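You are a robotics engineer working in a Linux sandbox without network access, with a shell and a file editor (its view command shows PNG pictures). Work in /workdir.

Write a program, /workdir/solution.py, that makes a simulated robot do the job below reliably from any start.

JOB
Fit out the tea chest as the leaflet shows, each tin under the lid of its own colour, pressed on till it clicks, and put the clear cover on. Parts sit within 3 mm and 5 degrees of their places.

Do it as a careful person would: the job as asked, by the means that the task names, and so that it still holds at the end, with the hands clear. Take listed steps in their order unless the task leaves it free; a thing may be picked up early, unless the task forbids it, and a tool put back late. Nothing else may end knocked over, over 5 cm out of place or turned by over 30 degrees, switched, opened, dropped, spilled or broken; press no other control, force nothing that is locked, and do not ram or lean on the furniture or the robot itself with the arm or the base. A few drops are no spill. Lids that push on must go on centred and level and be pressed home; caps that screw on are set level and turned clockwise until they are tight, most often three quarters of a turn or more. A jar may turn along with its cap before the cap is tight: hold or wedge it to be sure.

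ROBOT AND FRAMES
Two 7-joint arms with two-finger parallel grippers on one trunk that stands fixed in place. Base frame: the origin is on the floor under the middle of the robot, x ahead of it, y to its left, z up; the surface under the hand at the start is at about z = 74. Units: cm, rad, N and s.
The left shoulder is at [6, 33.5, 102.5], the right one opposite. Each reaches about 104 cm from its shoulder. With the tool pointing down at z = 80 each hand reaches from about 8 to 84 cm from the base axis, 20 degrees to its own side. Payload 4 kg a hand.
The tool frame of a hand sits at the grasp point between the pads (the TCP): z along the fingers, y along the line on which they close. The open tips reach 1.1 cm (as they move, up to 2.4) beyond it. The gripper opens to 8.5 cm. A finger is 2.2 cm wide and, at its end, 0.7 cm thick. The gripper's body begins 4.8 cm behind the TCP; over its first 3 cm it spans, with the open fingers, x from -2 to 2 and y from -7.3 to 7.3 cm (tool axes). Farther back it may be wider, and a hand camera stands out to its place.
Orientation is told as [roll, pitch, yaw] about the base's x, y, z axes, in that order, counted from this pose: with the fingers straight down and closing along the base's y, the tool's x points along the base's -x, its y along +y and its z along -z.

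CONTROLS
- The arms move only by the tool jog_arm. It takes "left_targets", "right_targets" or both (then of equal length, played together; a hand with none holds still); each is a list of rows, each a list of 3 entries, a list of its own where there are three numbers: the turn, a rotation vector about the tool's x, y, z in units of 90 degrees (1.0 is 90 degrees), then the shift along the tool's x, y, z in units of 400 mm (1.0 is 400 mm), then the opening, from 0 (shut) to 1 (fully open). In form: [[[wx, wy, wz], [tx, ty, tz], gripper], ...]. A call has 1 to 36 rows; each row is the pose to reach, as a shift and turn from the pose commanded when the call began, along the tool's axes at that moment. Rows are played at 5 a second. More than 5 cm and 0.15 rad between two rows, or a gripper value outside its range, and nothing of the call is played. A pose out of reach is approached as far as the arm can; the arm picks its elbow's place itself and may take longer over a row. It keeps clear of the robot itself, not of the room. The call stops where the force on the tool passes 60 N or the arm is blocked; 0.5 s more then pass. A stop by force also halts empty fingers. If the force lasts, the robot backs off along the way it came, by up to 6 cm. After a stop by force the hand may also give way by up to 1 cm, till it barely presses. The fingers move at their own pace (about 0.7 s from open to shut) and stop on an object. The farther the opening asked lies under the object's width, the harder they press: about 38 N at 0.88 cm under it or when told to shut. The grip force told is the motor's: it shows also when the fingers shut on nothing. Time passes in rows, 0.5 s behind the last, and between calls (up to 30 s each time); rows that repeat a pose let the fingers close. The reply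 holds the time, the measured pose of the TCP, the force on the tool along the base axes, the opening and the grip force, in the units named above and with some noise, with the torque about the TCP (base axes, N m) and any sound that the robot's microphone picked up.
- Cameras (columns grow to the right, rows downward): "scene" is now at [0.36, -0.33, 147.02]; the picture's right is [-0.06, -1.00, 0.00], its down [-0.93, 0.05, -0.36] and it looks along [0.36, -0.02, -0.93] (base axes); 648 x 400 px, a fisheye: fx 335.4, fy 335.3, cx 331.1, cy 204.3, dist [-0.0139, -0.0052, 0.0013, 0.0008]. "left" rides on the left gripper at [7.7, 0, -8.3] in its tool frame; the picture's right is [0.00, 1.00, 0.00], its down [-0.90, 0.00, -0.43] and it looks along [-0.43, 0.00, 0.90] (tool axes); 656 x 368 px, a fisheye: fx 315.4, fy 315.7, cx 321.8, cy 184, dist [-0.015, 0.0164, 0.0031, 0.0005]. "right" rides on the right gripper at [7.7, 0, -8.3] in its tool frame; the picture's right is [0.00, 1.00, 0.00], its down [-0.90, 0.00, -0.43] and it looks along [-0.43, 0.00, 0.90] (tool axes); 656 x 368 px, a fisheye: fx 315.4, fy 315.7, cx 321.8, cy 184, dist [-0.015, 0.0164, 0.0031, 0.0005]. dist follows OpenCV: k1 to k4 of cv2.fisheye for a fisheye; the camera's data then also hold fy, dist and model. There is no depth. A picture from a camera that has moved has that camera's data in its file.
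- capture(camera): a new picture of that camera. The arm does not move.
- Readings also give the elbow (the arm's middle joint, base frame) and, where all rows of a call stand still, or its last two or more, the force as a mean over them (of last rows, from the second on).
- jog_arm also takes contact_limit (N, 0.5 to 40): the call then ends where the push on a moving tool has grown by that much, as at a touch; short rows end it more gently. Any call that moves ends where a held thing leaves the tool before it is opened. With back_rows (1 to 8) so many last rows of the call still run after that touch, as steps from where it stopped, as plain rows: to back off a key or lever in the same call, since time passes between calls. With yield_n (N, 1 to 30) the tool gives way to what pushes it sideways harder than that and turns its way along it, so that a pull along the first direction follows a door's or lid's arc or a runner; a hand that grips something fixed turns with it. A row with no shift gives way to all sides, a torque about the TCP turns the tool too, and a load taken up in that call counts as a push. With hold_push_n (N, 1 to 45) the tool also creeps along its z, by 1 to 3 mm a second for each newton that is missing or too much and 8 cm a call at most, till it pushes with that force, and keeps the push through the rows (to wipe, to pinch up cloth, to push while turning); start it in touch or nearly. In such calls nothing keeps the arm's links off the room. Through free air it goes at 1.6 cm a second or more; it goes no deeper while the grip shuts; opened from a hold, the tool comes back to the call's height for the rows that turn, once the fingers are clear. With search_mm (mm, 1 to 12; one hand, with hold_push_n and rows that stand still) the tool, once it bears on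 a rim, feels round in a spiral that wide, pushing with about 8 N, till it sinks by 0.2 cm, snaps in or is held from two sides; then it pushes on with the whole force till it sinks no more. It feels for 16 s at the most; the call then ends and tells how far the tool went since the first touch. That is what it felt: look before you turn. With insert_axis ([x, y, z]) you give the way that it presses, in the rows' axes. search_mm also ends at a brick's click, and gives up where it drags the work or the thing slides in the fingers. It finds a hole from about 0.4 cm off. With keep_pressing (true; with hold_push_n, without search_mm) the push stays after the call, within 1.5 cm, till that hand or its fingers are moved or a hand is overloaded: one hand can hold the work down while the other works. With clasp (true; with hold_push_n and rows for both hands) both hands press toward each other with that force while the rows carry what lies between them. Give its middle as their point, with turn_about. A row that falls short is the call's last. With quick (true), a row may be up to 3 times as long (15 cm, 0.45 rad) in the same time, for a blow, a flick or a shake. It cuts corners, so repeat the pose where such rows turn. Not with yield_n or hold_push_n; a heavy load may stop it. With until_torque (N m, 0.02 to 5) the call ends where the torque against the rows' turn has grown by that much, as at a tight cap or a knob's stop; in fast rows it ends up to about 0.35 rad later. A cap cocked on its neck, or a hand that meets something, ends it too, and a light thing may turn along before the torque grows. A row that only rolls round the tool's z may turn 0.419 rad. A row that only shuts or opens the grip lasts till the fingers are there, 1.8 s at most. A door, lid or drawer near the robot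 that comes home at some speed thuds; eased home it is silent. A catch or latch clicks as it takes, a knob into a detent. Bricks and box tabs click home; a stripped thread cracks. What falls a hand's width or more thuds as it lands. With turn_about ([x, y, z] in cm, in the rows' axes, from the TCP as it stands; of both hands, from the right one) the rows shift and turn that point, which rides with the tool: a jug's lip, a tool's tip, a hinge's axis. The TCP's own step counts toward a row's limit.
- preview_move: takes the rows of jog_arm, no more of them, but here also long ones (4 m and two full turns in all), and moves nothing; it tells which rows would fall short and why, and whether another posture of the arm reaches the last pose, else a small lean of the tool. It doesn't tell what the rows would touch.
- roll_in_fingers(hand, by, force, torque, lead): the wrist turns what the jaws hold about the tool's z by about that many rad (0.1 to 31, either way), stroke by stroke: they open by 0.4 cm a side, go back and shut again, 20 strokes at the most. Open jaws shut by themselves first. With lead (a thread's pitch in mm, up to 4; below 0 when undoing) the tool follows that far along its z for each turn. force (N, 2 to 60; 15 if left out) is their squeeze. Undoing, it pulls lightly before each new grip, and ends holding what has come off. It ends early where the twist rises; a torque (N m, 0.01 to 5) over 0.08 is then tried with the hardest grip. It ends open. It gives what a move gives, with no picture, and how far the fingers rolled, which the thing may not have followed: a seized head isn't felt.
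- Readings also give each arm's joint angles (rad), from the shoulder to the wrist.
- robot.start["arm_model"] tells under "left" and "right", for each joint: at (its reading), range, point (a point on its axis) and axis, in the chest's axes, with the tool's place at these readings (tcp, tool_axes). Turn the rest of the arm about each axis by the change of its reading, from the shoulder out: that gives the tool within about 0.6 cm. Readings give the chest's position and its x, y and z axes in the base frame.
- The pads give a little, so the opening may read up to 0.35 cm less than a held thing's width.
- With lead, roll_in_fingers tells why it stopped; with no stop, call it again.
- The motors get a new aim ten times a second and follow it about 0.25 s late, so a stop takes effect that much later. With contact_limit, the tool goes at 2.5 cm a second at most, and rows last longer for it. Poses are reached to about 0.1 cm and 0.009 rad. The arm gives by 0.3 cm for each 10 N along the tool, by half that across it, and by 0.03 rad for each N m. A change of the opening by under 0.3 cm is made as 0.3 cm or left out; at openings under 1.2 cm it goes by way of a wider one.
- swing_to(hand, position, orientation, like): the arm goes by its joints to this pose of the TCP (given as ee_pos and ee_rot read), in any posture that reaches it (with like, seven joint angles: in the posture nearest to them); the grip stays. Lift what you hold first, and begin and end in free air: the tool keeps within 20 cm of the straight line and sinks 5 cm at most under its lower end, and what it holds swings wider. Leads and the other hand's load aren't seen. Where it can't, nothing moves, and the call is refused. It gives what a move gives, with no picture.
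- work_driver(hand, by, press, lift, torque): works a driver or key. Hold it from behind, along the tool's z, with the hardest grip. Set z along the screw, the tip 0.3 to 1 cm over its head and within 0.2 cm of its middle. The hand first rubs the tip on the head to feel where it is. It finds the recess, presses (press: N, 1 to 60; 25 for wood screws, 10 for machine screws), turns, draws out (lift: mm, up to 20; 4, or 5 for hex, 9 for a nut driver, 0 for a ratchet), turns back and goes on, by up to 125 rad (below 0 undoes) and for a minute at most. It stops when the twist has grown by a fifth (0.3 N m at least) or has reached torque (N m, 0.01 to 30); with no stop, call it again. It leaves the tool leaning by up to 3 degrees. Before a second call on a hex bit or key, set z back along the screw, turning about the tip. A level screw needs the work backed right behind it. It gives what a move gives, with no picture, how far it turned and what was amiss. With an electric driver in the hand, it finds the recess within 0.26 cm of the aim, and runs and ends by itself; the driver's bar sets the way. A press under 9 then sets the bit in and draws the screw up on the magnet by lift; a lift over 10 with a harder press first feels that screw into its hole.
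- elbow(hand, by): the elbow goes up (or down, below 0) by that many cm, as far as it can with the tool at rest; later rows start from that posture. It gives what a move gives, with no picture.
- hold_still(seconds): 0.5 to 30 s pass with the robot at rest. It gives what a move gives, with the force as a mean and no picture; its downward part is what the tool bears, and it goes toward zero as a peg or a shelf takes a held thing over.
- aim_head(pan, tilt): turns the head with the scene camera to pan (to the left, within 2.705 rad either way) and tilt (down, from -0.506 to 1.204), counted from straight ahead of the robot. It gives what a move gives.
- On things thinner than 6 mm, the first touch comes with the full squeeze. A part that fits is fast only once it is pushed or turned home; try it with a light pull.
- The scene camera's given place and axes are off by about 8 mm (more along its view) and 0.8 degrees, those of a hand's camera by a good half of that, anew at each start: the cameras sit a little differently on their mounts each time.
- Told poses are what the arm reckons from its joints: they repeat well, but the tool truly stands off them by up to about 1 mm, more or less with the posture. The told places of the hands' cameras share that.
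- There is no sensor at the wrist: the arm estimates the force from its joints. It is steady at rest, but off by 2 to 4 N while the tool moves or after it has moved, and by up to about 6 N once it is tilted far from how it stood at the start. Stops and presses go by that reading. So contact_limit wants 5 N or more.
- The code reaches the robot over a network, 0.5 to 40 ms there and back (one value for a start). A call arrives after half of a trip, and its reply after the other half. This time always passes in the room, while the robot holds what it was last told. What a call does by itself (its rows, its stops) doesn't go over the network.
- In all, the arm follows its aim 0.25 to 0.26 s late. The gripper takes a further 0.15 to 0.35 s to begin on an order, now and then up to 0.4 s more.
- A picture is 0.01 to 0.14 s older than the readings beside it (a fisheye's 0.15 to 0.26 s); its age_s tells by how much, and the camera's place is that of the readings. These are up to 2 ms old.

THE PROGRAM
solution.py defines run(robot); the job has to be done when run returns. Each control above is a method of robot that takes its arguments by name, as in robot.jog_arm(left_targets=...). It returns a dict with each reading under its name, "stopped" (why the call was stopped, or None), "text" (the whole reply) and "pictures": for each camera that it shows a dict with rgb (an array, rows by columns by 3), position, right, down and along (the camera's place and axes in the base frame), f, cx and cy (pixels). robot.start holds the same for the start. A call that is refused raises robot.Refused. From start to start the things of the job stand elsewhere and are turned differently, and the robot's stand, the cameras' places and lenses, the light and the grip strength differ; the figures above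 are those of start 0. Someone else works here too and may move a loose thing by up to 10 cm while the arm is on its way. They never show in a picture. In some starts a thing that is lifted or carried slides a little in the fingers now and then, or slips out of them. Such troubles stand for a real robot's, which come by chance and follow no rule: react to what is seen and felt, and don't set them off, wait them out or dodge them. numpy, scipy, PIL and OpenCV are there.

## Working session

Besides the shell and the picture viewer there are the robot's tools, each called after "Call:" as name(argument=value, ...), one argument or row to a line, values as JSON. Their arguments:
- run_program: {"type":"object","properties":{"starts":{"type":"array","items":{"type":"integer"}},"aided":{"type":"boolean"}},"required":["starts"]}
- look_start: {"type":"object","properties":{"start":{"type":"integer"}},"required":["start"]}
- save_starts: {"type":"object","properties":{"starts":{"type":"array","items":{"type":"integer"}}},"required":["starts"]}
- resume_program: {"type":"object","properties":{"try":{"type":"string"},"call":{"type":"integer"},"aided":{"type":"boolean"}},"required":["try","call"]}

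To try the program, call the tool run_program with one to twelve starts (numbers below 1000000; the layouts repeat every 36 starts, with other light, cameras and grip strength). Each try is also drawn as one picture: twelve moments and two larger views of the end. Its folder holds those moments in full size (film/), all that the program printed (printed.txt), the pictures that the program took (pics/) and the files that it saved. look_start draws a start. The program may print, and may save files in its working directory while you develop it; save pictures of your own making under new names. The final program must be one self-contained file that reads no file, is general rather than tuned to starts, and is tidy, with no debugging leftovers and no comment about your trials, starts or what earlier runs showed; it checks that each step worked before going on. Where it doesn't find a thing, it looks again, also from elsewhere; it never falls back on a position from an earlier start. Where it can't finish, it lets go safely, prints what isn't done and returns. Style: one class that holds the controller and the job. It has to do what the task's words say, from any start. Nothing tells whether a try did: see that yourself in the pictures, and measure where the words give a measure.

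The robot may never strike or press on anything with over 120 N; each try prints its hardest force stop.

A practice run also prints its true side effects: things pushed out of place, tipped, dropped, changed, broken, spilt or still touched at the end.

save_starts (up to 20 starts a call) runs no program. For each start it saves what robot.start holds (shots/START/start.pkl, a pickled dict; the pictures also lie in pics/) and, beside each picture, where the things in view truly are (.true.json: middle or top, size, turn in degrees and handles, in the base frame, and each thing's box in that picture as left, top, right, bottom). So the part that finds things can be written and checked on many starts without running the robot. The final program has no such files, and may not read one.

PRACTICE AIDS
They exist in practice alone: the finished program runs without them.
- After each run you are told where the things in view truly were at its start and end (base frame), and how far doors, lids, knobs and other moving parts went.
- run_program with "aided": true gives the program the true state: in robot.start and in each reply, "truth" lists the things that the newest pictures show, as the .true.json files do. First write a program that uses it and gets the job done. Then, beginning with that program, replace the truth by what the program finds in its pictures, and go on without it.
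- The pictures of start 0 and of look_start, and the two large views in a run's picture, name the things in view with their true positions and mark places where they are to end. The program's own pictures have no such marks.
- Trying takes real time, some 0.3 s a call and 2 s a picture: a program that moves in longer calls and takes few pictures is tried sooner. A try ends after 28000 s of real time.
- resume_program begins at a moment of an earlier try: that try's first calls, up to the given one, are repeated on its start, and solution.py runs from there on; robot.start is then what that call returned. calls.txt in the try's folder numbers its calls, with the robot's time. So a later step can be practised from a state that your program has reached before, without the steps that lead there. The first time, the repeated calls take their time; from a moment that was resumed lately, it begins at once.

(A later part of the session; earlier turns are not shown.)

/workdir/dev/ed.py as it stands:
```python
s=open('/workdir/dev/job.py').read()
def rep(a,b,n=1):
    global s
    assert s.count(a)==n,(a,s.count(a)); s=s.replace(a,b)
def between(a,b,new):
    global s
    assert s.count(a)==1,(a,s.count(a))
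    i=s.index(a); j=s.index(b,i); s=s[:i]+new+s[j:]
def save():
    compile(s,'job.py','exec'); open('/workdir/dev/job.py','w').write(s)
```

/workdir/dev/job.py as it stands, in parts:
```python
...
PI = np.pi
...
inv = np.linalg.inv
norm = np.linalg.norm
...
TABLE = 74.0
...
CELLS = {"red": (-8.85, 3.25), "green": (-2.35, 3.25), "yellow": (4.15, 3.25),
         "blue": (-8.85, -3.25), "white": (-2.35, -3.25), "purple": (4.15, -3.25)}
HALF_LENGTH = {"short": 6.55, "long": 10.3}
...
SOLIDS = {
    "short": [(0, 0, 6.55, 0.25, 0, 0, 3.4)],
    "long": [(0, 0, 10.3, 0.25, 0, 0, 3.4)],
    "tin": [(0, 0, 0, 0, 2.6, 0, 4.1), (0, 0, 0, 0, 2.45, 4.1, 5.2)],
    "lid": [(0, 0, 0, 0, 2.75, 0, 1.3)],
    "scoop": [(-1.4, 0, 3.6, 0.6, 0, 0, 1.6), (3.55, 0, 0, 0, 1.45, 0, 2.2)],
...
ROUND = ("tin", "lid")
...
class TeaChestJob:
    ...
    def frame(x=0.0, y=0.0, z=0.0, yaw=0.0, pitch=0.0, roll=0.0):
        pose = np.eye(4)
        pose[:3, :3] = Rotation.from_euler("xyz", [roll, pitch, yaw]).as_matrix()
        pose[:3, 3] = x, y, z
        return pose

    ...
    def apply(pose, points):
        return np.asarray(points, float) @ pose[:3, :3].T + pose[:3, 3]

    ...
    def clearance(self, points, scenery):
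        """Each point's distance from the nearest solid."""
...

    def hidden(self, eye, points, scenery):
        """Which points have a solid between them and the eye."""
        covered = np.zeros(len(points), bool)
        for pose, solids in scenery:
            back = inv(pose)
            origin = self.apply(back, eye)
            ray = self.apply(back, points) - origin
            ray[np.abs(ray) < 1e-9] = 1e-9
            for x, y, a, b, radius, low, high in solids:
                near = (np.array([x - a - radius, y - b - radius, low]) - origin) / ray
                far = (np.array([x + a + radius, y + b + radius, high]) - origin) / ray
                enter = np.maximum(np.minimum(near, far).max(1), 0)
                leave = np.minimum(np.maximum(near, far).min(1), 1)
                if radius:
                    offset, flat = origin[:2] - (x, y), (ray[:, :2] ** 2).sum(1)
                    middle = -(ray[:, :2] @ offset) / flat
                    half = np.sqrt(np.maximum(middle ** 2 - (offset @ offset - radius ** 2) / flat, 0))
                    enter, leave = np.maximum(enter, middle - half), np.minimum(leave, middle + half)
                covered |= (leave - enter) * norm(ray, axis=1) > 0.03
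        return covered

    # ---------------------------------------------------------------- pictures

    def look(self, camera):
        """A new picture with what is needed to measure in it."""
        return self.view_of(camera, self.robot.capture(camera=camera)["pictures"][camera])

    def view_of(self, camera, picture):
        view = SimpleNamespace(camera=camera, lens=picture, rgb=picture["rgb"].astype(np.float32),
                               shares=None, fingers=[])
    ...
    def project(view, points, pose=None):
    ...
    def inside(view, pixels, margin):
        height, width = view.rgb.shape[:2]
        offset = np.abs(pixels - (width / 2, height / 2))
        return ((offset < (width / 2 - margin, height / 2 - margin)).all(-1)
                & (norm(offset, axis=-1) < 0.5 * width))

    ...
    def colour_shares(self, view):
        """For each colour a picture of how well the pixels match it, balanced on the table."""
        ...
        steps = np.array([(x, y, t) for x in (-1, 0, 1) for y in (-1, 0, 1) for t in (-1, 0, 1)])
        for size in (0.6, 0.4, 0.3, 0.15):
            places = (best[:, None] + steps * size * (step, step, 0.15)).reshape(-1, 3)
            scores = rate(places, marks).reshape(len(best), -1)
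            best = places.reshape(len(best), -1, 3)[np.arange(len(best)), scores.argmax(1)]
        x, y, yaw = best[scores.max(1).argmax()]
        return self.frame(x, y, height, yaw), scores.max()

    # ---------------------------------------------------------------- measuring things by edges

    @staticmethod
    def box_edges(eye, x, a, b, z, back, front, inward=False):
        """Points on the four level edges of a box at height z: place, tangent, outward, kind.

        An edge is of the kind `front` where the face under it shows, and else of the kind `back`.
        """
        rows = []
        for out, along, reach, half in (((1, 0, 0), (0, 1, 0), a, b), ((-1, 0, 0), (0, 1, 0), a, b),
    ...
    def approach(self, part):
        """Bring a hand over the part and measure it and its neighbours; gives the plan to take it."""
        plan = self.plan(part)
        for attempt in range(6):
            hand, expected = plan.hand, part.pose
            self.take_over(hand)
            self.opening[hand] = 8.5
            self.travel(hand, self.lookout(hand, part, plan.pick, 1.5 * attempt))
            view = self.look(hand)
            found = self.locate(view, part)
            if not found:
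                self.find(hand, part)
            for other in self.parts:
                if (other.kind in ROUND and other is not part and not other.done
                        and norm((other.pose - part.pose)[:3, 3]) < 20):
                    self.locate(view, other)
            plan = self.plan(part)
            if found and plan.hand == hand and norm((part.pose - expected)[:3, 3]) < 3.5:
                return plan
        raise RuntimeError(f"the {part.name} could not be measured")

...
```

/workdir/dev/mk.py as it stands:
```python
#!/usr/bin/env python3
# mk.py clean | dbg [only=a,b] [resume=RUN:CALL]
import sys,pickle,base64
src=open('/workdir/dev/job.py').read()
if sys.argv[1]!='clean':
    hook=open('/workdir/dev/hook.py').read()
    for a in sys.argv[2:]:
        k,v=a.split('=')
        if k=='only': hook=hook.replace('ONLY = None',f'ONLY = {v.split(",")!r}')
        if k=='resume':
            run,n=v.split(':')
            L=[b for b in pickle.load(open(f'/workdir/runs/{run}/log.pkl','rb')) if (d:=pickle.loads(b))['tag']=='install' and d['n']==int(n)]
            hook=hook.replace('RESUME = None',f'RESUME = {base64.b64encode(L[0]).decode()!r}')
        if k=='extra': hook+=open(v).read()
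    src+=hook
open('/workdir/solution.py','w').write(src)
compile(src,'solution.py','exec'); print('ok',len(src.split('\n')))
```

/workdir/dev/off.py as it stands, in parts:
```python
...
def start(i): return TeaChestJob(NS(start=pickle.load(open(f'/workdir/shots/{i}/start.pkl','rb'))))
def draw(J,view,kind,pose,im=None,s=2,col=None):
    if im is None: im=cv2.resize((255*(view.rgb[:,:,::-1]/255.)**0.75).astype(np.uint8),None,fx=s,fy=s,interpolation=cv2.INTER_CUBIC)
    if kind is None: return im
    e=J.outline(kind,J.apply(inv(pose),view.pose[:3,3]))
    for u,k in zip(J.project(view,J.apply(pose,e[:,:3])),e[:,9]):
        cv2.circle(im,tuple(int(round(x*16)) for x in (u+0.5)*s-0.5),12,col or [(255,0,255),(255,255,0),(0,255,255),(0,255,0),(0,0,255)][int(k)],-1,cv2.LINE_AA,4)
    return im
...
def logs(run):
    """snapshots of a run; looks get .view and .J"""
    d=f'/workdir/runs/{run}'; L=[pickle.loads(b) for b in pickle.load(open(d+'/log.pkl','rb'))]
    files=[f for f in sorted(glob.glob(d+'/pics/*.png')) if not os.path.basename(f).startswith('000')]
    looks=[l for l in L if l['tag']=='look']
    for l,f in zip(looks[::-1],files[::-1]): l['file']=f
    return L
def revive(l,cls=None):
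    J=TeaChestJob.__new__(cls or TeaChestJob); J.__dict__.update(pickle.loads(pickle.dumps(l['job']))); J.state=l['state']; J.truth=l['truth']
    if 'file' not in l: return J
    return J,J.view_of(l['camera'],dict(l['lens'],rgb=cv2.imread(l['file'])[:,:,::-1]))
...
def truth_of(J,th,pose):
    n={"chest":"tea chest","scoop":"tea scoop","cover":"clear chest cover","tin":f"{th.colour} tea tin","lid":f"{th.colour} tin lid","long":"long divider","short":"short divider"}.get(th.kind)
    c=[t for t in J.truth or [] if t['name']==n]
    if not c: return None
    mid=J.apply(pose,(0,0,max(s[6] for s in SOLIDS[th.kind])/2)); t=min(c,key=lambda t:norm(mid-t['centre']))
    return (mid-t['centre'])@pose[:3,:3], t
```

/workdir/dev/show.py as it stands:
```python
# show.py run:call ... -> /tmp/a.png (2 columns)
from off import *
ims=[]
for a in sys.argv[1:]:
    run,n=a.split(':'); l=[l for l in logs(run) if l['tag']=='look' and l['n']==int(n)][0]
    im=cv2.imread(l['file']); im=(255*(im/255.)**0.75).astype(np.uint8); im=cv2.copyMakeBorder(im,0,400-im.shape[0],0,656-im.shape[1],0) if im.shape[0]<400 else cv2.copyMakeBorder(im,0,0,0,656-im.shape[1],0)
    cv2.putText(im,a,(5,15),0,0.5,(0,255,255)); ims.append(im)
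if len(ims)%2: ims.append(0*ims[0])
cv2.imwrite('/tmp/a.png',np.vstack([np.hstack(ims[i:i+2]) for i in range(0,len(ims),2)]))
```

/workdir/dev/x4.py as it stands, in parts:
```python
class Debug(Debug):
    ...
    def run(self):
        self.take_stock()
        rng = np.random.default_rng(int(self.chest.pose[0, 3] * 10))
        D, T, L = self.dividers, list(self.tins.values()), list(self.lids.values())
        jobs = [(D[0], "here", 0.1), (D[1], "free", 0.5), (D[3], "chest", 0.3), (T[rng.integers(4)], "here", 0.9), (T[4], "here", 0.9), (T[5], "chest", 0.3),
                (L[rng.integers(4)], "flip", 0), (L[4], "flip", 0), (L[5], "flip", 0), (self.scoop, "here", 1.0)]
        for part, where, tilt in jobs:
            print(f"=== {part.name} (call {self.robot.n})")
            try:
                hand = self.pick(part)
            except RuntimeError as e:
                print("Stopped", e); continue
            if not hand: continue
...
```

Call:
run_program(
  starts=[3,8,10],
  aided=true,
)

```text
start 3: the program ran to its end; ended at 173 s after 88 calls; force stops 0; side effects: tc blue on the floor; picture: runs/015_start3/film.png
truly, at the start (base frame, cm): tea chest middle [58.0, 3.4, 76.1], turned -95.0 degrees; short divider middle [64.0, 31.8, 77.5], turned -90.0 degrees; short divider middle [67.0, 31.8, 77.5], turned -90.0 degrees; short divider middle [70.0, 31.8, 77.5], turned -90.0 degrees; long divider middle [73.0, 31.8, 77.5], turned -90.0 degrees; red tea tin middle [38.0, 7.6, 76.6], turned 20.0 degrees; green tea tin middle [57.3, 25.6, 76.6], turned -174.0 degrees; yellow tea tin middle [28.4, 24.9, 76.6], turned -15.0 degrees; blue tea tin middle [47.0, 52.6, 76.6], turned 179.0 degrees; white tea tin middle [54.1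, 38.7, 76.6], turned 176.0 degrees; purple tea tin middle [40.8, 22.4, 76.6], turned -12.0 degrees; tea scoop middle [72.3, -3.2, 75.1], turned -4.0 degrees; clear chest cover middle [74.4, -35.7, 77.0], turned 93.0 degrees; red tin lid middle [58.8, -28.3, 74.6], turned 83.0 degrees; green tin lid middle [49.1, -33.8, 74.6], turned -132.0 degrees; yellow tin lid middle [36.6, -3.6, 74.6], turned -103.0 degrees
truly, at the end (base frame, cm): tea chest middle [58.0, 3.4, 76.1], turned -95.0 degrees; short divider middle [64.8, 31.3, 78.6], turned -90.0 degrees; short divider middle [67.0, 31.8, 77.5], turned -90.0 degrees; short divider middle [70.0, 31.8, 77.5], turned -90.0 degrees; long divider middle [55.7, 9.3, 77.1], turned -88.0 degrees; red tea tin middle [38.0, 7.6, 76.6], turned 20.0 degrees; green tea tin middle [57.3, 25.6, 76.6], turned -174.0 degrees; yellow tea tin middle [28.4, 24.9, 76.6], turned -15.0 degrees; blue tea tin middle [62.7, 268.8, 2.6], turned -106.0 degrees; white tea tin middle [54.1, 38.7, 76.6], turned 176.0 degrees; purple tea tin middle [40.8, 22.4, 76.6], turned -12.0 degrees; tea scoop middle [72.3, -3.2, 75.1], turned -4.0 degrees; clear chest cover middle [74.4, -35.7, 77.0], turned 93.0 degrees; red tin lid middle [58.8, -28.3, 74.6], turned 83.0 degrees; green tin lid middle [49.1, -33.8, 74.6], turned -132.0 degrees; yellow tin lid middle [36.6, -3.6, 74.6], turned -103.0 degrees
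DROP short divider 45 here []
DROP long divider 68 chest [([55.7, 9.3, 77.1], 91)]
DROP blue tin 86 here []
Traceback (most recent call last):
TypeError: unsupported operand type(s) for -: 'NoneType' and 'float'
calls 88 cpu 14 robot time 172.6

start 8: the program ran to its end; ended at 210 s after 109 calls; force stops 0; side effects: none; picture: runs/015_start8/film.png
truly, at the start (base frame, cm): tea chest middle [57.5, 2.0, 76.1], turned -90.0 degrees; short divider middle [62.3, 34.7, 77.5], turned -117.0 degrees; short divider middle [64.9, 33.4, 77.5], turned -117.0 degrees; short divider middle [67.6, 32.0, 77.5], turned -117.0 degrees; long divider middle [70.3, 30.7, 77.5], turned -117.0 degrees; red tea tin middle [43.8, 12.7, 76.6], turned 34.0 degrees; green tea tin middle [33.5, 13.5, 76.6], turned 46.0 degrees; yellow tea tin middle [81.7, 33.3, 76.6], turned 31.0 degrees; blue tea tin middle [46.1, 35.2, 76.6], turned 127.0 degrees; white tea tin middle [34.9, -1.4, 76.6], turned -129.0 degrees; purple tea tin middle [49.6, 49.0, 76.6], turned 8.0 degrees; tea scoop middle [72.4, 10.5, 75.1], turned -40.0 degrees; clear chest cover middle [76.5, -34.6, 77.0], turned -122.0 degrees; red tin lid middle [38.7, -42.3, 74.6], turned 94.0 degrees; green tin lid middle [47.9, -41.2, 74.6], turned 2.0 degrees; yellow tin lid middle [41.4, -24.0, 74.6], turned 14.0 degrees
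truly, at the end (base frame, cm): tea chest middle [57.5, 2.0, 76.1], turned -90.0 degrees; short divider middle [54.7, 38.5, 74.2], turned -115.0 degrees; short divider middle [24.4, 32.6, 74.2], turned -132.0 degrees; short divider middle [67.7, 32.0, 77.5], turned -116.0 degrees; long divider middle [54.0, 0.5, 76.9], turned -102.0 degrees; red tea tin middle [43.8, 12.7, 76.6], turned 34.0 degrees; green tea tin middle [33.5, 13.5, 76.6], turned 46.0 degrees; yellow tea tin middle [81.7, 33.3, 76.6], turned 31.0 degrees; blue tea tin middle [49.9, 25.5, 76.6], turned -106.0 degrees; white tea tin middle [34.9, -1.4, 76.6], turned -129.0 degrees; purple tea tin middle [49.6, 49.0, 76.6], turned 8.0 degrees; tea scoop middle [72.4, 10.5, 75.1], turned -40.0 degrees; clear chest cover middle [76.5, -34.6, 77.0], turned -122.0 degrees; red tin lid middle [38.7, -42.3, 74.6], turned 94.0 degrees; green tin lid middle [47.9, -41.2, 74.6], turned 2.0 degrees; yellow tin lid middle [41.4, -24.0, 74.6], turned 14.0 degrees
DROP short divider 44 here [([54.7, 38.5, 74.2], 90)]
DROP short divider 62 free [([24.4, 32.6, 74.2], 90)]
DROP long divider 88 chest [([54.0, 0.5, 76.9], 61)]
DROP blue tin 106 here [([49.9, 25.5, 76.6], 90)]
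Traceback (most recent call last):
TypeError: unsupported operand type(s) for -: 'NoneType' and 'float'
calls 109 cpu 17 robot time 210.5

start 10: the program ran to its end; ended at 202 s after 102 calls; force stops 0; side effects: none; picture: runs/015_start10/film.png
truly, at the start (base frame, cm): tea chest middle [40.8, -3.4, 76.1], turned 178.0 degrees; short divider middle [70.8, 26.5, 77.5], turned -96.0 degrees; short divider middle [73.8, 26.2, 77.5], turned -96.0 degrees; short divider middle [76.7, 25.9, 77.5], turned -96.0 degrees; long divider middle [79.7, 25.5, 77.5], turned -96.0 degrees; red tea tin middle [51.7, 27.9, 76.6], turned 19.0 degrees; green tea tin middle [59.9, 18.8, 76.6], turned 70.0 degrees; yellow tea tin middle [50.9, 12.0, 76.6], turned 147.0 degrees; blue tea tin middle [41.9, 34.9, 76.6], turned -80.0 degrees; white tea tin middle [63.3, 36.5, 76.6], turned 145.0 degrees; purple tea tin middle [72.3, 11.4, 76.6], turned 97.0 degrees; tea scoop middle [67.0, 0.0, 75.1], turned 117.0 degrees; clear chest cover middle [83.3, -32.7, 77.0], turned 7.0 degrees; red tin lid middle [56.1, -33.8, 74.6], turned -60.0 degrees; green tin lid middle [62.2, -20.4, 74.6], turned 84.0 degrees; yellow tin lid middle [38.5, -22.2, 74.6], turned 106.0 degrees
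truly, at the end (base frame, cm): tea chest middle [40.8, -3.4, 76.1], turned 178.0 degrees; short divider middle [68.7, 27.3, 75.6], turned -96.0 degrees; short divider middle [31.4, 22.1, 74.2], turned -79.0 degrees; short divider middle [76.8, 25.8, 77.5], turned -97.0 degrees; long divider middle [46.3, -7.9, 77.8], turned -62.0 degrees; red tea tin middle [50.7, 17.9, 76.6], turned -35.0 degrees; green tea tin middle [59.9, 18.8, 76.6], turned 70.0 degrees; yellow tea tin middle [50.9, 12.0, 76.6], turned 147.0 degrees; blue tea tin middle [41.9, 34.9, 76.6], turned -80.0 degrees; white tea tin middle [63.3, 36.5, 76.6], turned 145.0 degrees; purple tea tin middle [72.3, 11.4, 76.6], turned 97.0 degrees; tea scoop middle [67.0, 0.0, 75.1], turned 117.0 degrees; clear chest cover middle [83.3, -32.7, 77.0], turned 7.0 degrees; red tin lid middle [56.1, -33.8, 74.6], turned -60.0 degrees; green tin lid middle [62.2, -20.4, 74.6], turned 84.0 degrees; yellow tin lid middle [38.5, -22.2, 74.6], turned 106.0 degrees
DROP short divider 46 here [([68.7, 27.3, 75.7], 24)]
DROP short divider 64 free [([31.4, 22.1, 74.2], 90)]
DROP long divider 82 chest [([46.3, -7.9, 77.8], 98)]
DROP red tin 100 here [([50.7, 17.9, 76.6], 180)]
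Traceback (most recent call last):
TypeError: unsupported operand type(s) for -: 'NoneType' and 'float'
calls 102 cpu 14 robot time 202.2
```

```bash
cd /workdir/dev && python3 - <<'E'
from ed import *
rep('''                if (other.kind in ROUND and other is not part and not other.done
                        and norm((other.pose - part.pose)[:3, 3]) < 20):''','''                if (other.kind in ROUND and other is not part and not other.done and other.pose is not None
                        and norm((other.pose - part.pose)[:3, 3]) < 20):''')
save()
s=open('x4.py').read()
s=s.replace('jobs = [(D[0], "here", 0.1), (D[1], "free", 0.5), (D[3], "chest", 0.3), (T[rng.integers(4)], "here", 0.9), (T[4], "here", 0.9), (T[5], "chest", 0.3),','jobs = [(T[4], "free", 0.7), (T[5], "chest", 0.3),')
open('x4.py','w').write(s)
E
python3 mk.py dbg extra=/workdir/dev/x4.py; python3 show.py 015_start3:45 015_start3:68 015_start8:106 015_start10:46 015_start10:100 015_start8:44
```

```text
ok 1331
```

View /tmp/a.png

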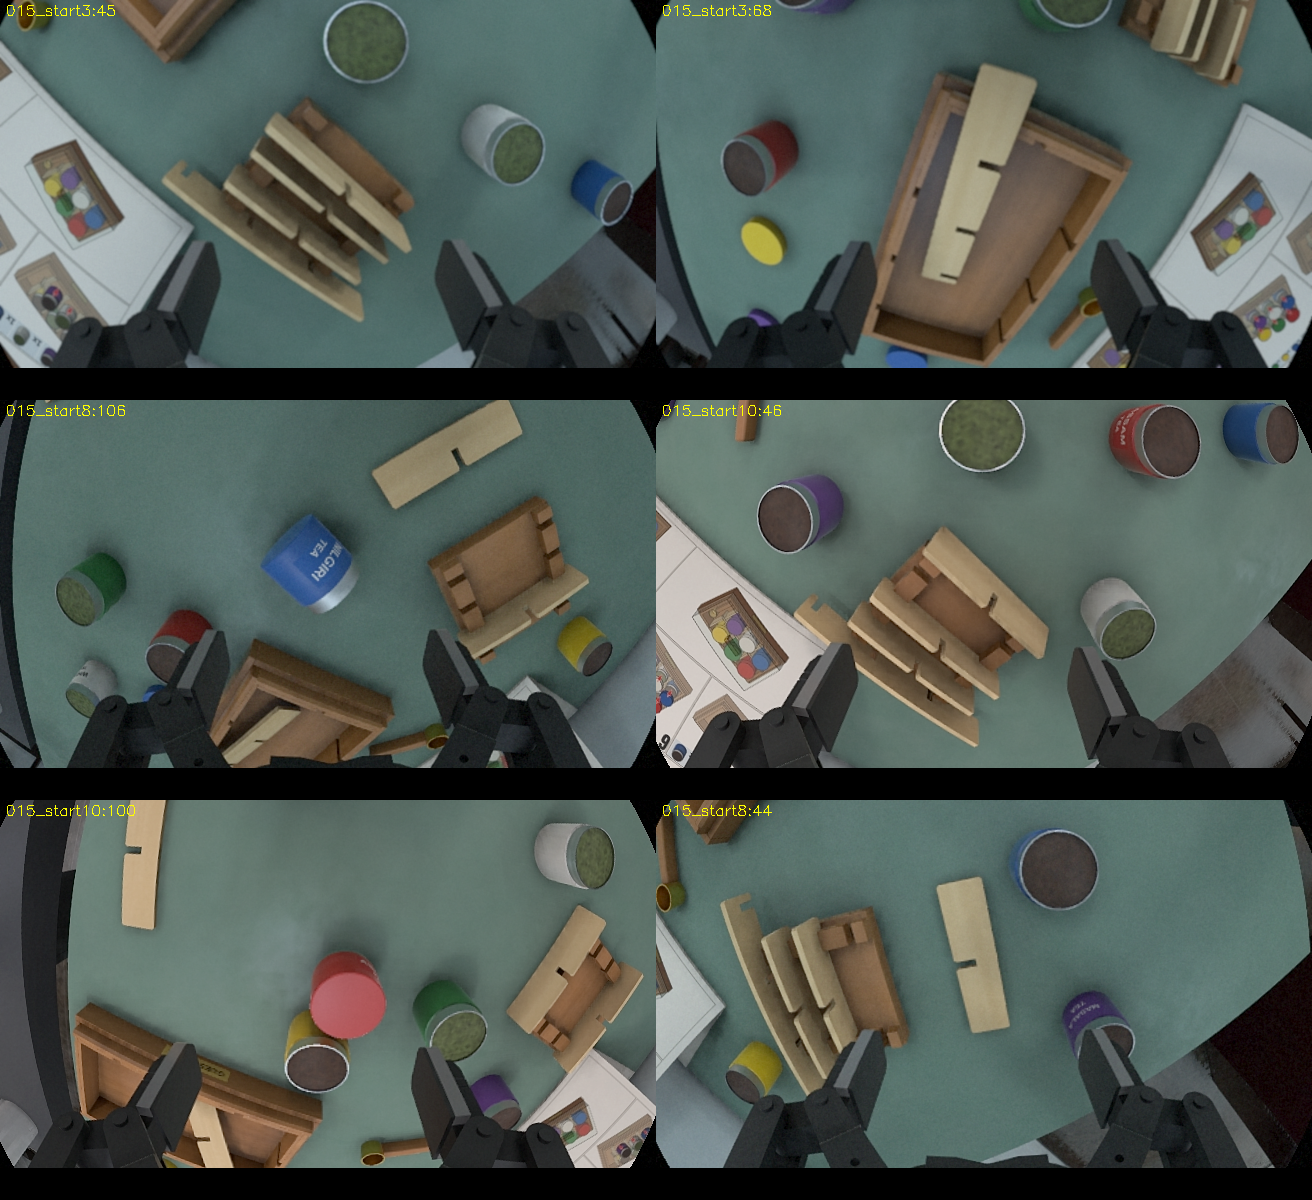

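Call:
run_program(
  starts=[0,11],
  aided=true,
)

```text
start 0: the program ran to its end; ended at 306 s after 163 calls; force stops 0; side effects: none; picture: runs/016_start0/film.png
truly, at the start (base frame, cm): tea chest middle [50.7, 1.6, 76.1], turned -79.0 degrees; short divider middle [61.6, 26.9, 77.5], turned -91.0 degrees; short divider middle [64.6, 26.8, 77.5], turned -91.0 degrees; short divider middle [67.6, 26.8, 77.5], turned -91.0 degrees; long divider middle [70.6, 26.7, 77.5], turned -91.0 degrees; red tea tin middle [56.4, 53.4, 76.6], turned -93.0 degrees; green tea tin middle [30.5, 16.1, 76.6], turned 10.0 degrees; yellow tea tin middle [28.3, 40.9, 76.6], turned 19.0 degrees; blue tea tin middle [50.2, 34.6, 76.6], turned -108.0 degrees; white tea tin middle [54.9, 22.3, 76.6], turned 67.0 degrees; purple tea tin middle [56.4, 44.7, 76.6], turned 112.0 degrees; tea scoop middle [69.8, 6.8, 75.1], turned -161.0 degrees; clear chest cover middle [79.7, -35.8, 77.0], turned 78.0 degrees; red tin lid middle [45.9, -39.9, 74.6], turned -133.0 degrees; green tin lid middle [62.5, -49.6, 74.6], turned 58.0 degrees; yellow tin lid middle [41.2, -23.0, 74.6], turned 61.0 degrees
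truly, at the end (base frame, cm): tea chest middle [50.7, 1.6, 76.1], turned -79.0 degrees; short divider middle [61.6, 26.9, 77.5], turned -91.0 degrees; short divider middle [64.6, 26.8, 77.5], turned -91.0 degrees; short divider middle [67.6, 26.8, 77.5], turned -91.0 degrees; long divider middle [70.6, 26.7, 77.5], turned -91.0 degrees; red tea tin middle [56.4, 53.4, 76.6], turned -93.0 degrees; green tea tin middle [30.5, 16.1, 76.6], turned 10.0 degrees; yellow tea tin middle [28.3, 40.9, 76.6], turned 19.0 degrees; blue tea tin middle [50.2, 34.6, 76.6], turned -108.0 degrees; white tea tin middle [33.2, 26.5, 76.6], turned -20.0 degrees; purple tea tin middle [51.7, 7.9, 77.3], turned 172.0 degrees; tea scoop middle [63.5, 13.5, 75.1], turned -55.0 degrees; clear chest cover middle [79.7, -35.8, 77.0], turned 78.0 degrees; red tin lid middle [45.9, -39.9, 74.6], turned -133.0 degrees; green tin lid middle [62.5, -49.7, 74.6], turned 58.0 degrees; yellow tin lid middle [52.8, -35.1, 74.6], turned 24.0 degrees
DROP white tin 46 free []
DROP purple tin 64 chest [([51.7, 7.9, 77.3], 90)]
DROP yellow lid 84 flip []
Stopped the white lid could not be measured
DROP purple lid 144 flip []
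DROP scoop 163 here [([63.5, 13.5, 75.1], 90)]
calls 163 cpu 21 robot time 305.7

start 11: the program ran to its end; ended at 299 s after 146 calls; force stops 0; side effects: none; picture: runs/016_start11/film.png
truly, at the start (base frame, cm): tea chest middle [44.1, -11.8, 76.1], turned -179.0 degrees; short divider middle [56.2, 20.8, 77.5], turned -112.0 degrees; short divider middle [59.0, 19.7, 77.5], turned -112.0 degrees; short divider middle [61.7, 18.6, 77.5], turned -112.0 degrees; long divider middle [64.5, 17.5, 77.5], turned -112.0 degrees; red tea tin middle [67.0, 40.7, 76.6], turned 94.0 degrees; green tea tin middle [73.9, 10.0, 76.6], turned -96.0 degrees; yellow tea tin middle [40.9, 13.7, 76.6], turned 79.0 degrees; blue tea tin middle [42.4, 38.7, 76.6], turned 100.0 degrees; white tea tin middle [51.7, 3.8, 76.6], turned -58.0 degrees; purple tea tin middle [37.4, 26.4, 76.6], turned 91.0 degrees; tea scoop middle [68.7, -1.1, 75.1], turned 12.0 degrees; clear chest cover middle [79.5, -47.1, 77.0], turned -106.0 degrees; red tin lid middle [55.0, -26.1, 74.6], turned -147.0 degrees; green tin lid middle [35.1, -43.2, 74.6], turned -112.0 degrees; yellow tin lid middle [71.0, -16.5, 74.6], turned 158.0 degrees
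truly, at the end (base frame, cm): tea chest middle [44.1, -11.8, 76.1], turned -179.0 degrees; short divider middle [56.2, 20.8, 77.5], turned -112.0 degrees; short divider middle [59.0, 19.7, 77.5], turned -112.0 degrees; short divider middle [61.7, 18.6, 77.5], turned -112.0 degrees; long divider middle [64.5, 17.5, 77.5], turned -112.0 degrees; red tea tin middle [67.0, 40.7, 76.6], turned 94.0 degrees; green tea tin middle [73.9, 10.0, 76.6], turned -96.0 degrees; yellow tea tin middle [40.9, 13.7, 76.6], turned 79.0 degrees; blue tea tin middle [42.4, 38.7, 76.6], turned 100.0 degrees; white tea tin middle [48.3, 11.4, 76.6], turned -43.0 degrees; purple tea tin middle [37.3, -8.5, 77.3], turned 99.0 degrees; tea scoop middle [67.2, -9.7, 75.0], turned -149.0 degrees; clear chest cover middle [79.5, -47.1, 77.0], turned -106.0 degrees; red tin lid middle [64.5, -29.8, 74.6], turned -8.0 degrees; green tin lid middle [35.1, -43.2, 74.6], turned -112.0 degrees; yellow tin lid middle [71.0, -16.5, 74.6], turned 158.0 degrees
DROP white tin 49 free []
DROP purple tin 67 chest [([37.3, -8.5, 77.3], 90)]
DROP red lid 92 flip [([64.5, -29.8, 74.6], 180)]
DROP white lid 110 flip []
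DROP purple lid 128 flip []
DROP scoop 146 here [([67.2, -9.7, 75.0], 177)]
calls 146 cpu 18 robot time 299.3
```

```bash
cd /workdir/dev && sed -n '/=== white lid/,/=== purple lid/p' ../runs/016_start0/log.txt | grep -E "white lid|look" | head -14 | cut -c1-170;  python3 show.py 016_start0:86 016_start0:84 016_start11:92 016_start11:110 016_start11:128 016_start11:146
```

```text
=== white lid (call 84)
    plan white lid right cost 0.9 pick (61.96 -29.40 76.26 | -161.1 0.0 0.0)
  [86] look right (approach)
    search white lid 0.20 (73.88 -36.36 74.00 | 165.9 0.0 0.0)
  [87] t169 look_at>travel 12  R [ 67.51 -32.94  91.87] [0.04, 1.455, -3.11] F[4.0, -2.8, 2.5] w8.52 g0.1  !! right hand out of reach, approached as far as the arm can: r
  [88] look right (look_at)
    search white lid 0.21 (77.64 -35.64 74.00 | 170.8 0.0 0.0)
  [92] look scene (overview)
    search white lid 0.72 (79.44 19.68 74.00 | -165.8 0.0 0.0)
    plan white lid left cost 13.1 pick (78.48 19.69 76.54 | -0.8 -28.6 0.0)
  [96] look left (approach)
    search white lid 0.76 (81.00 7.92 74.00 | 137.6 0.0 0.0)
    fit white lid 0.14 (81.19 7.32 74.00 | 137.6 0.0 0.0)
    fit white lid 0.42 (81.12 7.41 74.00 | 137.6 0.0 0.0)
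```

View /tmp/a.png

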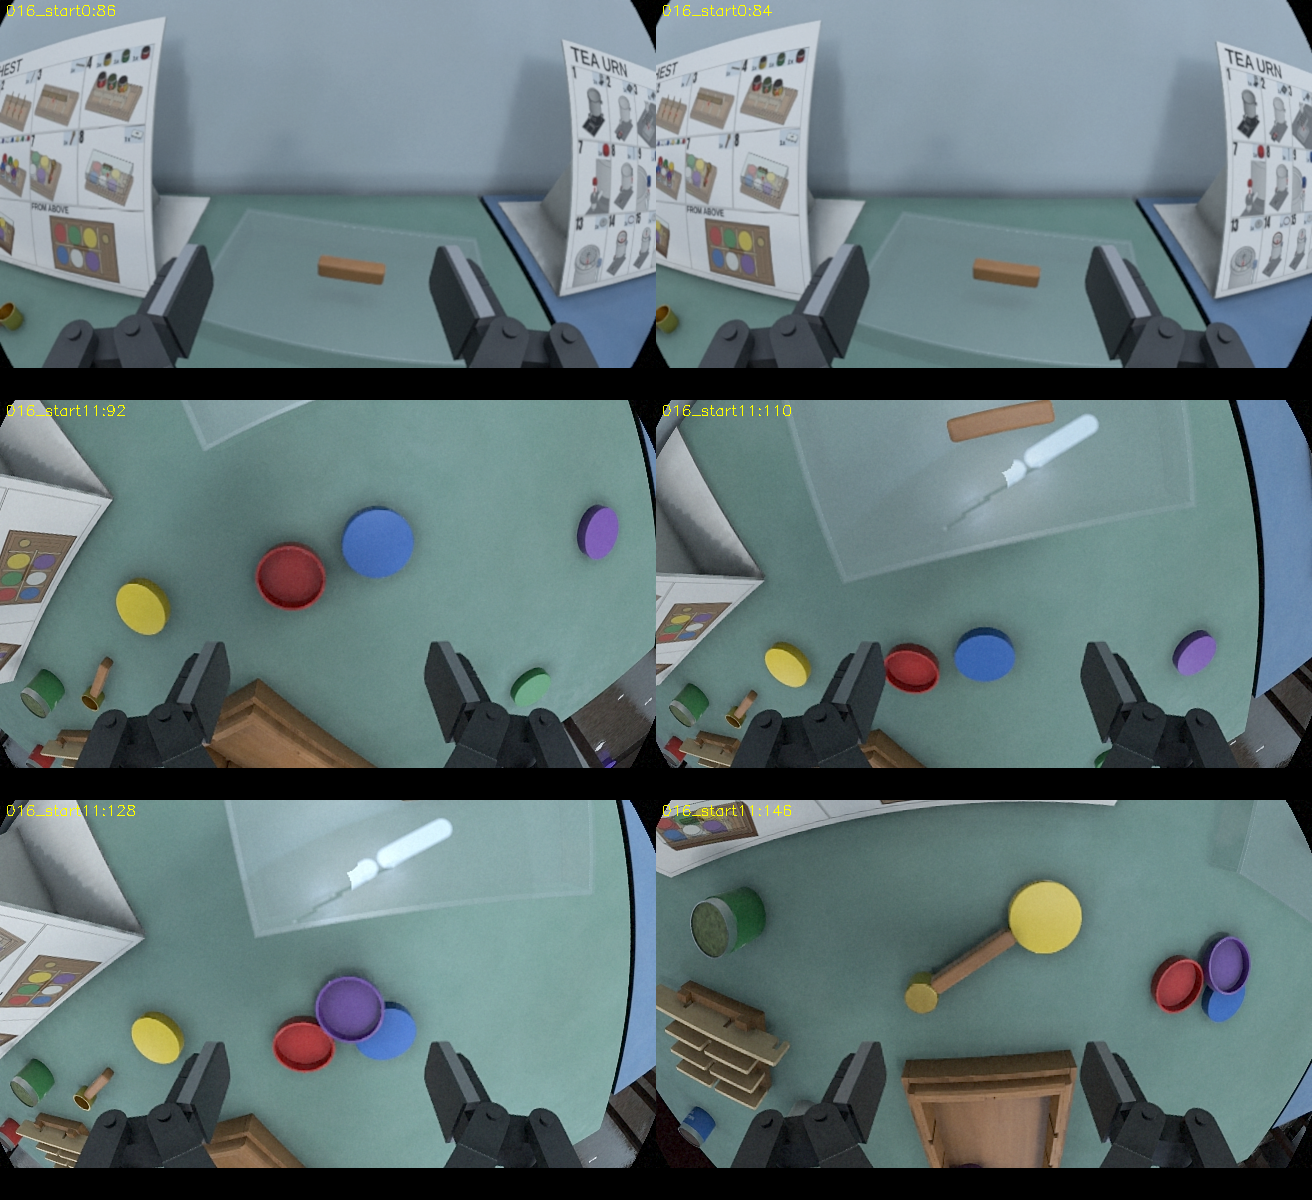

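```bash
cd /workdir/dev && sed -n '/=== yellow lid/,/=== white lid/p' ../runs/016_start0/log.txt | grep -E "^  \[" | sed -n 7,12p | cut -c1-620; python3 - <<'E'
from off import *
for l in logs('016_start0'):
    if l['tag']=='look' and l['n'] in (66,78,84,88,92): print(l['n'],l['state']['right_joint angles'],l['state']['right_elbow'])
m=start(0).state['arm_model']['right']; print([ (j['range']) for j in (m['joints'] if 'joints' in m else m) ] if isinstance(m,dict) and 'joints' in m else m)
E
```

```text
  [71] t146 pick>move 3  R [ 41.31 -23.04  78.27] [-0.007, 0.002, -2.447] F[-0.6, 0.3, 0.2] w5.52 g34.2
  [72] t153 _run_code>travel 31  R [ 55.31 -27.88  88.11] [-0.422, -0.853, 0.539] F[3.3, -0.6, 0.6] w5.52 g34.7
  [73] t159 _run_code>travel 30  R [ 67.92 -33.2   91.87] [3.138, 1.29, -0.007] F[3.7, -1.8, 0.5] w5.52 g34.5
  [74] t161 _run_code>set_opening 2  R [ 67.97 -33.2   91.85] [3.138, 1.29, -0.007] F[4.3, -1.8, 0.9] w8.52 g0.1  !! heard: thud
  [75] t163 _run_code>travel 18  R [ 67.94 -33.19  92.41] [0.026, 1.466, -3.113] F[3.2, -1.9, 1.8] w8.52 g0.1  !! right hand out of reach, approached as far as the arm can: row 5 (row 5: joint 5 at its end (1 is at the shoulder); short by 0.4 cm and 0.14 rad)
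  [76] t164 _run_module_as_main>_run_code hold_still {'seconds': 1} R [ 67.96 -33.18  92.39] [0.025, 1.468, -3.116] F[3.4, -1.9, 1.8] w8.52 g0.1
78 [0.826, 1.522, 1.276, 2.32, 3.063, 1.478, 1.801] [35.31, -2.8, 103.9]
84 [0.803, 1.459, 1.199, 2.323, 3.051, 1.492, 1.915] [35.81, -3.5, 106.6]
88 [0.782, 1.4, 1.14, 2.327, 3.058, 1.492, 1.998] [36.1, -4.38, 109.08]
92 [0.756, 1.344, 1.084, 2.335, 3.067, 1.497, 2.08] [36.51, -5.38, 111.4]
{'at': [-0.20892, 0.28187, -0.79866, 1.50517, 0.20316, 1.43937, 2.54469], 'range': [[-3.05433, 3.05433], [-2.19911, 2.19911], [-3.05433, 3.05433], [0.03491, 2.53073], [-3.05433, 3.05433], [-2.04204, 2.04204], [-3.05433, 3.05433]], 'point': [[6.0, -33.0, -12.84], [5.89, -33.53, 0.0], [11.48, -35.36, 20.21], [16.87, -36.05, 40.54], [33.63, -23.92, 37.95], [42.31, -18.01, 36.56], [42.31, -18.0, 19.82]], 'axis': [[0.0, 0.0, 1.0], [0.2074, 0.9783, 0.0], [-0.2721, 0.0577, -0.9605], [-0.5285, 0.8252, 0.1993], [-0.8203, -0.5569, 0.1306], [-0.5617, 0.8273, -0.0007], [-0.0007, 0.0004, 1.0]], 'slides': [False, False, False, False, False, False, False], 'tcp': [42.32, -18.0, 5.61], 'tool_axes': [[-1.0, 0.0004, -0.0007], [0.0004, 1.0, -0.0004], [0.0007, -0.0004, -1.0]]}
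```

```bash
cd /workdir/dev && python3 - <<'E'
from ed import *
between('    def hidden(self, eye, points, scenery):','    # ---------------------------------------------------------------- pictures','''    def sight(self, eye, points, scenery):
        """What share of the way from the eye to each point is free of solids."""
        free = np.ones(len(points))
        for pose, solids in scenery:
            back = inv(pose)
            origin = self.apply(back, eye)
            ray = self.apply(back, points) - origin
            ray[np.abs(ray) < 1e-9] = 1e-9
            for x, y, a, b, radius, low, high in solids:
                near = (np.array([x - a - radius, y - b - radius, low]) - origin) / ray
                far = (np.array([x + a + radius, y + b + radius, high]) - origin) / ray
                enter = np.maximum(np.minimum(near, far).max(1), 0)
                leave = np.minimum(np.maximum(near, far).min(1), 1)
                if radius:
                    offset, flat = origin[:2] - (x, y), (ray[:, :2] ** 2).sum(1)
                    middle = -(ray[:, :2] @ offset) / flat
                    half = np.sqrt(np.maximum(middle ** 2 - (offset @ offset - radius ** 2) / flat, 0))
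                    enter, leave = np.maximum(enter, middle - half), np.minimum(leave, middle + half)
                free = np.minimum(free, np.where((leave - enter) * norm(ray, axis=1) > 0.03, enter, 1))
        return free

    def hidden(self, eye, points, scenery):
        return self.sight(eye, points, scenery) < 1

''')
rep('''    # ---------------------------------------------------------------- measuring things by edges
''','''    # ---------------------------------------------------------------- finding a part that has fallen

    @staticmethod
    def paints(thing):
        """The colours of a thing's body, and of its second solid where that differs."""
        return {"tin": ([thing.colour], ["tea"]), "lid": ([thing.colour],), "scoop": (["wood"], ["brass", "yellow"]),
                "short": (["pale"],), "long": (["pale"],), "leaflet": (["white", *CELLS],)}.get(thing.kind, (["wood"],))

    def evidence(self, view, part):
        """For each of the part's colours, how far each pixel speaks for it; and the depth of known things.

        Where a known thing has that colour, a pixel that shows it says nothing.
        """
        height, width = view.rgb.shape[:2]
        lens, eye = view.lens, view.pose[:3, 3]
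        flat = (np.dstack(np.meshgrid(range(0, width, 2), range(0, height, 2))) + 0.5 - (lens["cx"], lens["cy"]))
        flat = flat.reshape(-1, 2) / (lens["f"], lens["fy"])
        radius = norm(flat, axis=1, keepdims=True) + 1e-9
        angle = radius / np.polyval([*lens["dist"][::-1], 1], radius ** 2)
        far = self.apply(view.pose, 200 * np.c_[flat / radius * np.sin(angle), np.cos(angle)])

        def depth_of(scenery):
            depth = 200 * self.sight(eye, far, scenery).reshape(height // 2, -1).astype(np.float32)
            return cv2.resize(depth, (width, height), interpolation=cv2.INTER_NEAREST)

        known = [(t, depth_of([(t.pose, SOLIDS[t.kind][:1] if t is self.cover else SOLIDS[t.kind])]))
                 for t in (self.chest, self.rack, self.leaflet, *self.parts) if t is not part and t.pose is not None]
        depth = np.min([depth_of(view.fingers), *(d for _, d in known)], 0)
        maps = []
        for names in self.paints(part):
            alike = np.zeros((height, width), np.uint8)
            for thing, d in known:
                if set(names) & set(sum(self.paints(thing), [])):
                    alike[(d <= depth) & (d < 200)] = 1
            value = 2 * sum(self.colour_shares(view)[name] for name in names) - 1
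            maps.append(np.where(cv2.dilate(alike, np.ones((7, 7))), np.minimum(value, 0), value))
        return np.dstack(maps), depth

    def search_fallen(self, views, part, near, within):
        """The pose, in any attitude, at which the part's colours fit the pictures best, and how well."""
        solids = SOLIDS[part.kind][:1] if part is self.cover else SOLIDS[part.kind]
        skin = self.skin(solids, 0.7)
        skin = skin[self.clearance(skin[:, :3] + 0.05 * skin[:, 3:6], [(np.eye(4), solids)]) > 0]
        if part.kind == "tin":
            skin = skin[(skin[:, 7] == 0) | (skin[:, 5] > 0)]
        middle = (skin[:, :3].min(0) + skin[:, :3].max(0)) / 2
        clues = [(view, *self.evidence(view, part)) for view in views]

        def rate(turns, places, blur, points, areas, layers, normals=None):
            world = np.einsum("nij,pj->npi", turns.as_matrix(), points) + places[:, None]
            score = -5 * np.maximum(TABLE - world[..., 2].min(1), 0) * areas.sum() / 4 * len(views) / 5
            total = 1e-6
            for view, maps, depth in clues:
                ray = view.pose[:3, 3] - world
                distance = norm(ray, axis=-1)
                pixels = self.project(view, world)
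                weight = areas * self.inside(view, pixels, 2)
                if normals is not None:
                    facing = np.einsum("nij,pj,npi->np", turns.as_matrix(), normals, ray, optimize=True)
                    weight = weight * np.maximum(facing / distance, 0)
                column, row = np.clip(np.round(pixels), 0, np.array(depth.shape[::-1]) - 1).astype(int).T
                sigma = blur * view.lens["f"] / norm(view.pose[:3, 3] - near)
                values = np.atleast_3d(cv2.GaussianBlur(maps, (0, 0), sigma))[row.T, column.T, layers]
                score = score + (weight * values * (distance < depth[row.T, column.T] + 0.5)).sum(1)
                total = total + weight.sum(1)
            return score, total

        steps = np.arange(-within, within + 0.1)
        spots = np.stack(np.meshgrid(near[0] + steps, near[1] + steps, TABLE + np.arange(0.5, 8)), -1).reshape(-1, 3)
        scores = rate(Rotation.identity(len(spots)), spots, 1.0, np.zeros((1, 3)), np.ones(1), [0])[0]
        spots = spots[np.argsort(-scores)[:300]]
        random = np.random.default_rng(0)
        turns, places = Rotation.random(6000, random_state=random), spots[random.integers(300, size=6000)]
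        for size, keep in zip(np.geomspace(1.5, 0.05, 24), np.geomspace(80, 6, 24).astype(int)):
            some = skin if size < 0.5 else skin[random.permutation(len(skin))[:120]]
            arguments = max(0.6 * size, 0.25), some[:, :3] - middle, some[:, 6], some[:, 7].astype(int), some[:, 3:6]
            scores, totals = rate(turns, places, *arguments)
            kin = 1 if len(scores) == 6000 else 30
            best = scores.reshape(-1, kin).argmax(1) + np.arange(0, len(scores), kin)
            best = best[np.argsort(-scores[best])[:keep]]
            quality = scores[best[0]] / totals[best[0]]
            nudges = random.normal(size=(keep, 30, 6)) * size * random.random((keep, 30, 1))
            nudges[:, 0] = 0
            nudges, best = nudges.reshape(-1, 6), np.repeat(best, 30)
            turns = turns[best] * Rotation.from_rotvec(nudges[:, 3:] / np.hypot(*np.abs(
                [np.roll(skin[:, :3].max(0) - middle, k) for k in (1, 2)])))
            places = places[best] + nudges[:, :3]
        pose = self.frame(*places[0])
        pose[:3, :3] = turns[0].as_matrix()
        return pose @ self.frame(*-middle), quality

    # ---------------------------------------------------------------- measuring things by edges
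''')
save()
E
cat > t19.py <<'E'
# offline test of search_fallen on the drop runs
from off import *
def cases(runs):
    for run in runs:
        L=[l for l in logs(run) if l['tag']=='look' and l['who']=='survey' and 'dropped' in l['job']]
        for i in range(0,len(L),4): yield run,L[i:i+4]
def load(ls):
    J=revive(ls[-1])[0]; views=[revive(l)[1] for l in ls]; name,idx,spot=J.dropped
    return J,views,J.parts[idx],spot
def overlay(J,v,part,pose,tag):
    im=draw(J,v,None,None,s=1); sol=SOLIDS[part.kind][:1] if part.kind=='cover' else SOLIDS[part.kind]
    P=[]
    for x,y,a,b,r,lo,hi in sol:
        if r: P+=[(x+r*np.cos(t),y+r*np.sin(t),z) for t in np.arange(30)*PI/15 for z in (lo,hi)]
        else: P+=[(x+s*a,y+j*b,z) for s in np.linspace(-1,1,21) for j in (-1,1) for z in (lo,hi)]
    P=np.array(P); U=J.project(v,J.apply(pose,P)); c=U.mean(0); k=1.6 if part.kind in HALF_LENGTH else 2.4
    if part.kind=='long': k=1.1
    M=np.array([[k,0,160-k*c[0]],[0,k,130-k*c[1]]]); im=cv2.warpAffine(im,M,(320,260),flags=cv2.INTER_CUBIC)
    for u,p in zip(U,P): cv2.circle(im,tuple(int(x*16) for x in M@[*u,1]),14,(0,0,255) if p[2]>0.1 else (255,255,0),-1,cv2.LINE_AA,4)
    cv2.putText(im,tag,(3,12),0,0.45,(0,255,255)); return im
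if __name__=='__main__':
    ims=[]
    for run,ls in cases(sys.argv[1:]):
        J,views,part,spot=load(ls); t=time.time()
        pose,q=J.search_fallen(views,part,spot,15); t=time.time()-t
        if hasattr(J,'settled') and q>0.1: pose=J.settled(views,part,pose)
        r=truth_of(J,part,pose)
        print(run,ls[-1]['n'],part.name,f'q {q:.2f} tilt {np.degrees(np.arccos(np.clip(pose[2,2],-1,1))):.0f}',(pose[:3,:3]@r[0],r[1]['tilt']) if r else '',f'{t:.1f}s')
        ims.append(overlay(J,views[1],part,pose,f"{run[-7:]}:{ls[-1]['n']}"))
    while len(ims)%4: ims.append(0*ims[0])
    cv2.imwrite('/tmp/a.png',np.vstack([np.hstack(ims[i:i+4]) for i in range(0,len(ims),4)]))
E
python3 t19.py 015_start3 015_start8 015_start10
```

```text
015_start3 45 short divider q 0.10 tilt 140 (array([ 15.  , -16.11,   5.97]), 0) 5.3s
015_start3 68 long divider q 0.79 tilt 90 (array([-0.1 , -0.05, -0.16]), 91) 6.1s
015_start3 86 blue tin q 0.00 tilt 94 (array([-15.24, -30.03,  78.5 ]), 90) 5.2s
015_start8 44 short divider q 0.80 tilt 90 (array([-0.03,  0.12,  0.06]), 90) 5.4s
015_start8 62 short divider q 0.81 tilt 90 (array([-0.05,  0.02,  0.08]), 90) 5.2s
015_start8 88 long divider q 0.55 tilt 117 (array([-0.  , -0.09, -0.21]), 61) 6.1s
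015_start8 106 blue tin q 0.56 tilt 94 (array([0.01, 0.11, 0.08]), 90) 5.7s
015_start10 46 short divider q 0.43 tilt 22 (array([ 0.06, -0.87,  0.08]), 24) 5.6s
015_start10 64 short divider q 0.79 tilt 91 (array([-0.  , -0.09,  0.08]), 90) 5.4s
015_start10 82 long divider q 0.65 tilt 95 (array([ 0.11, -0.16, -0.17]), 98) 6.2s
015_start10 100 red tin q 0.74 tilt 180 (array([ 0.01, -0.06,  0.03]), 180) 5.8s
```

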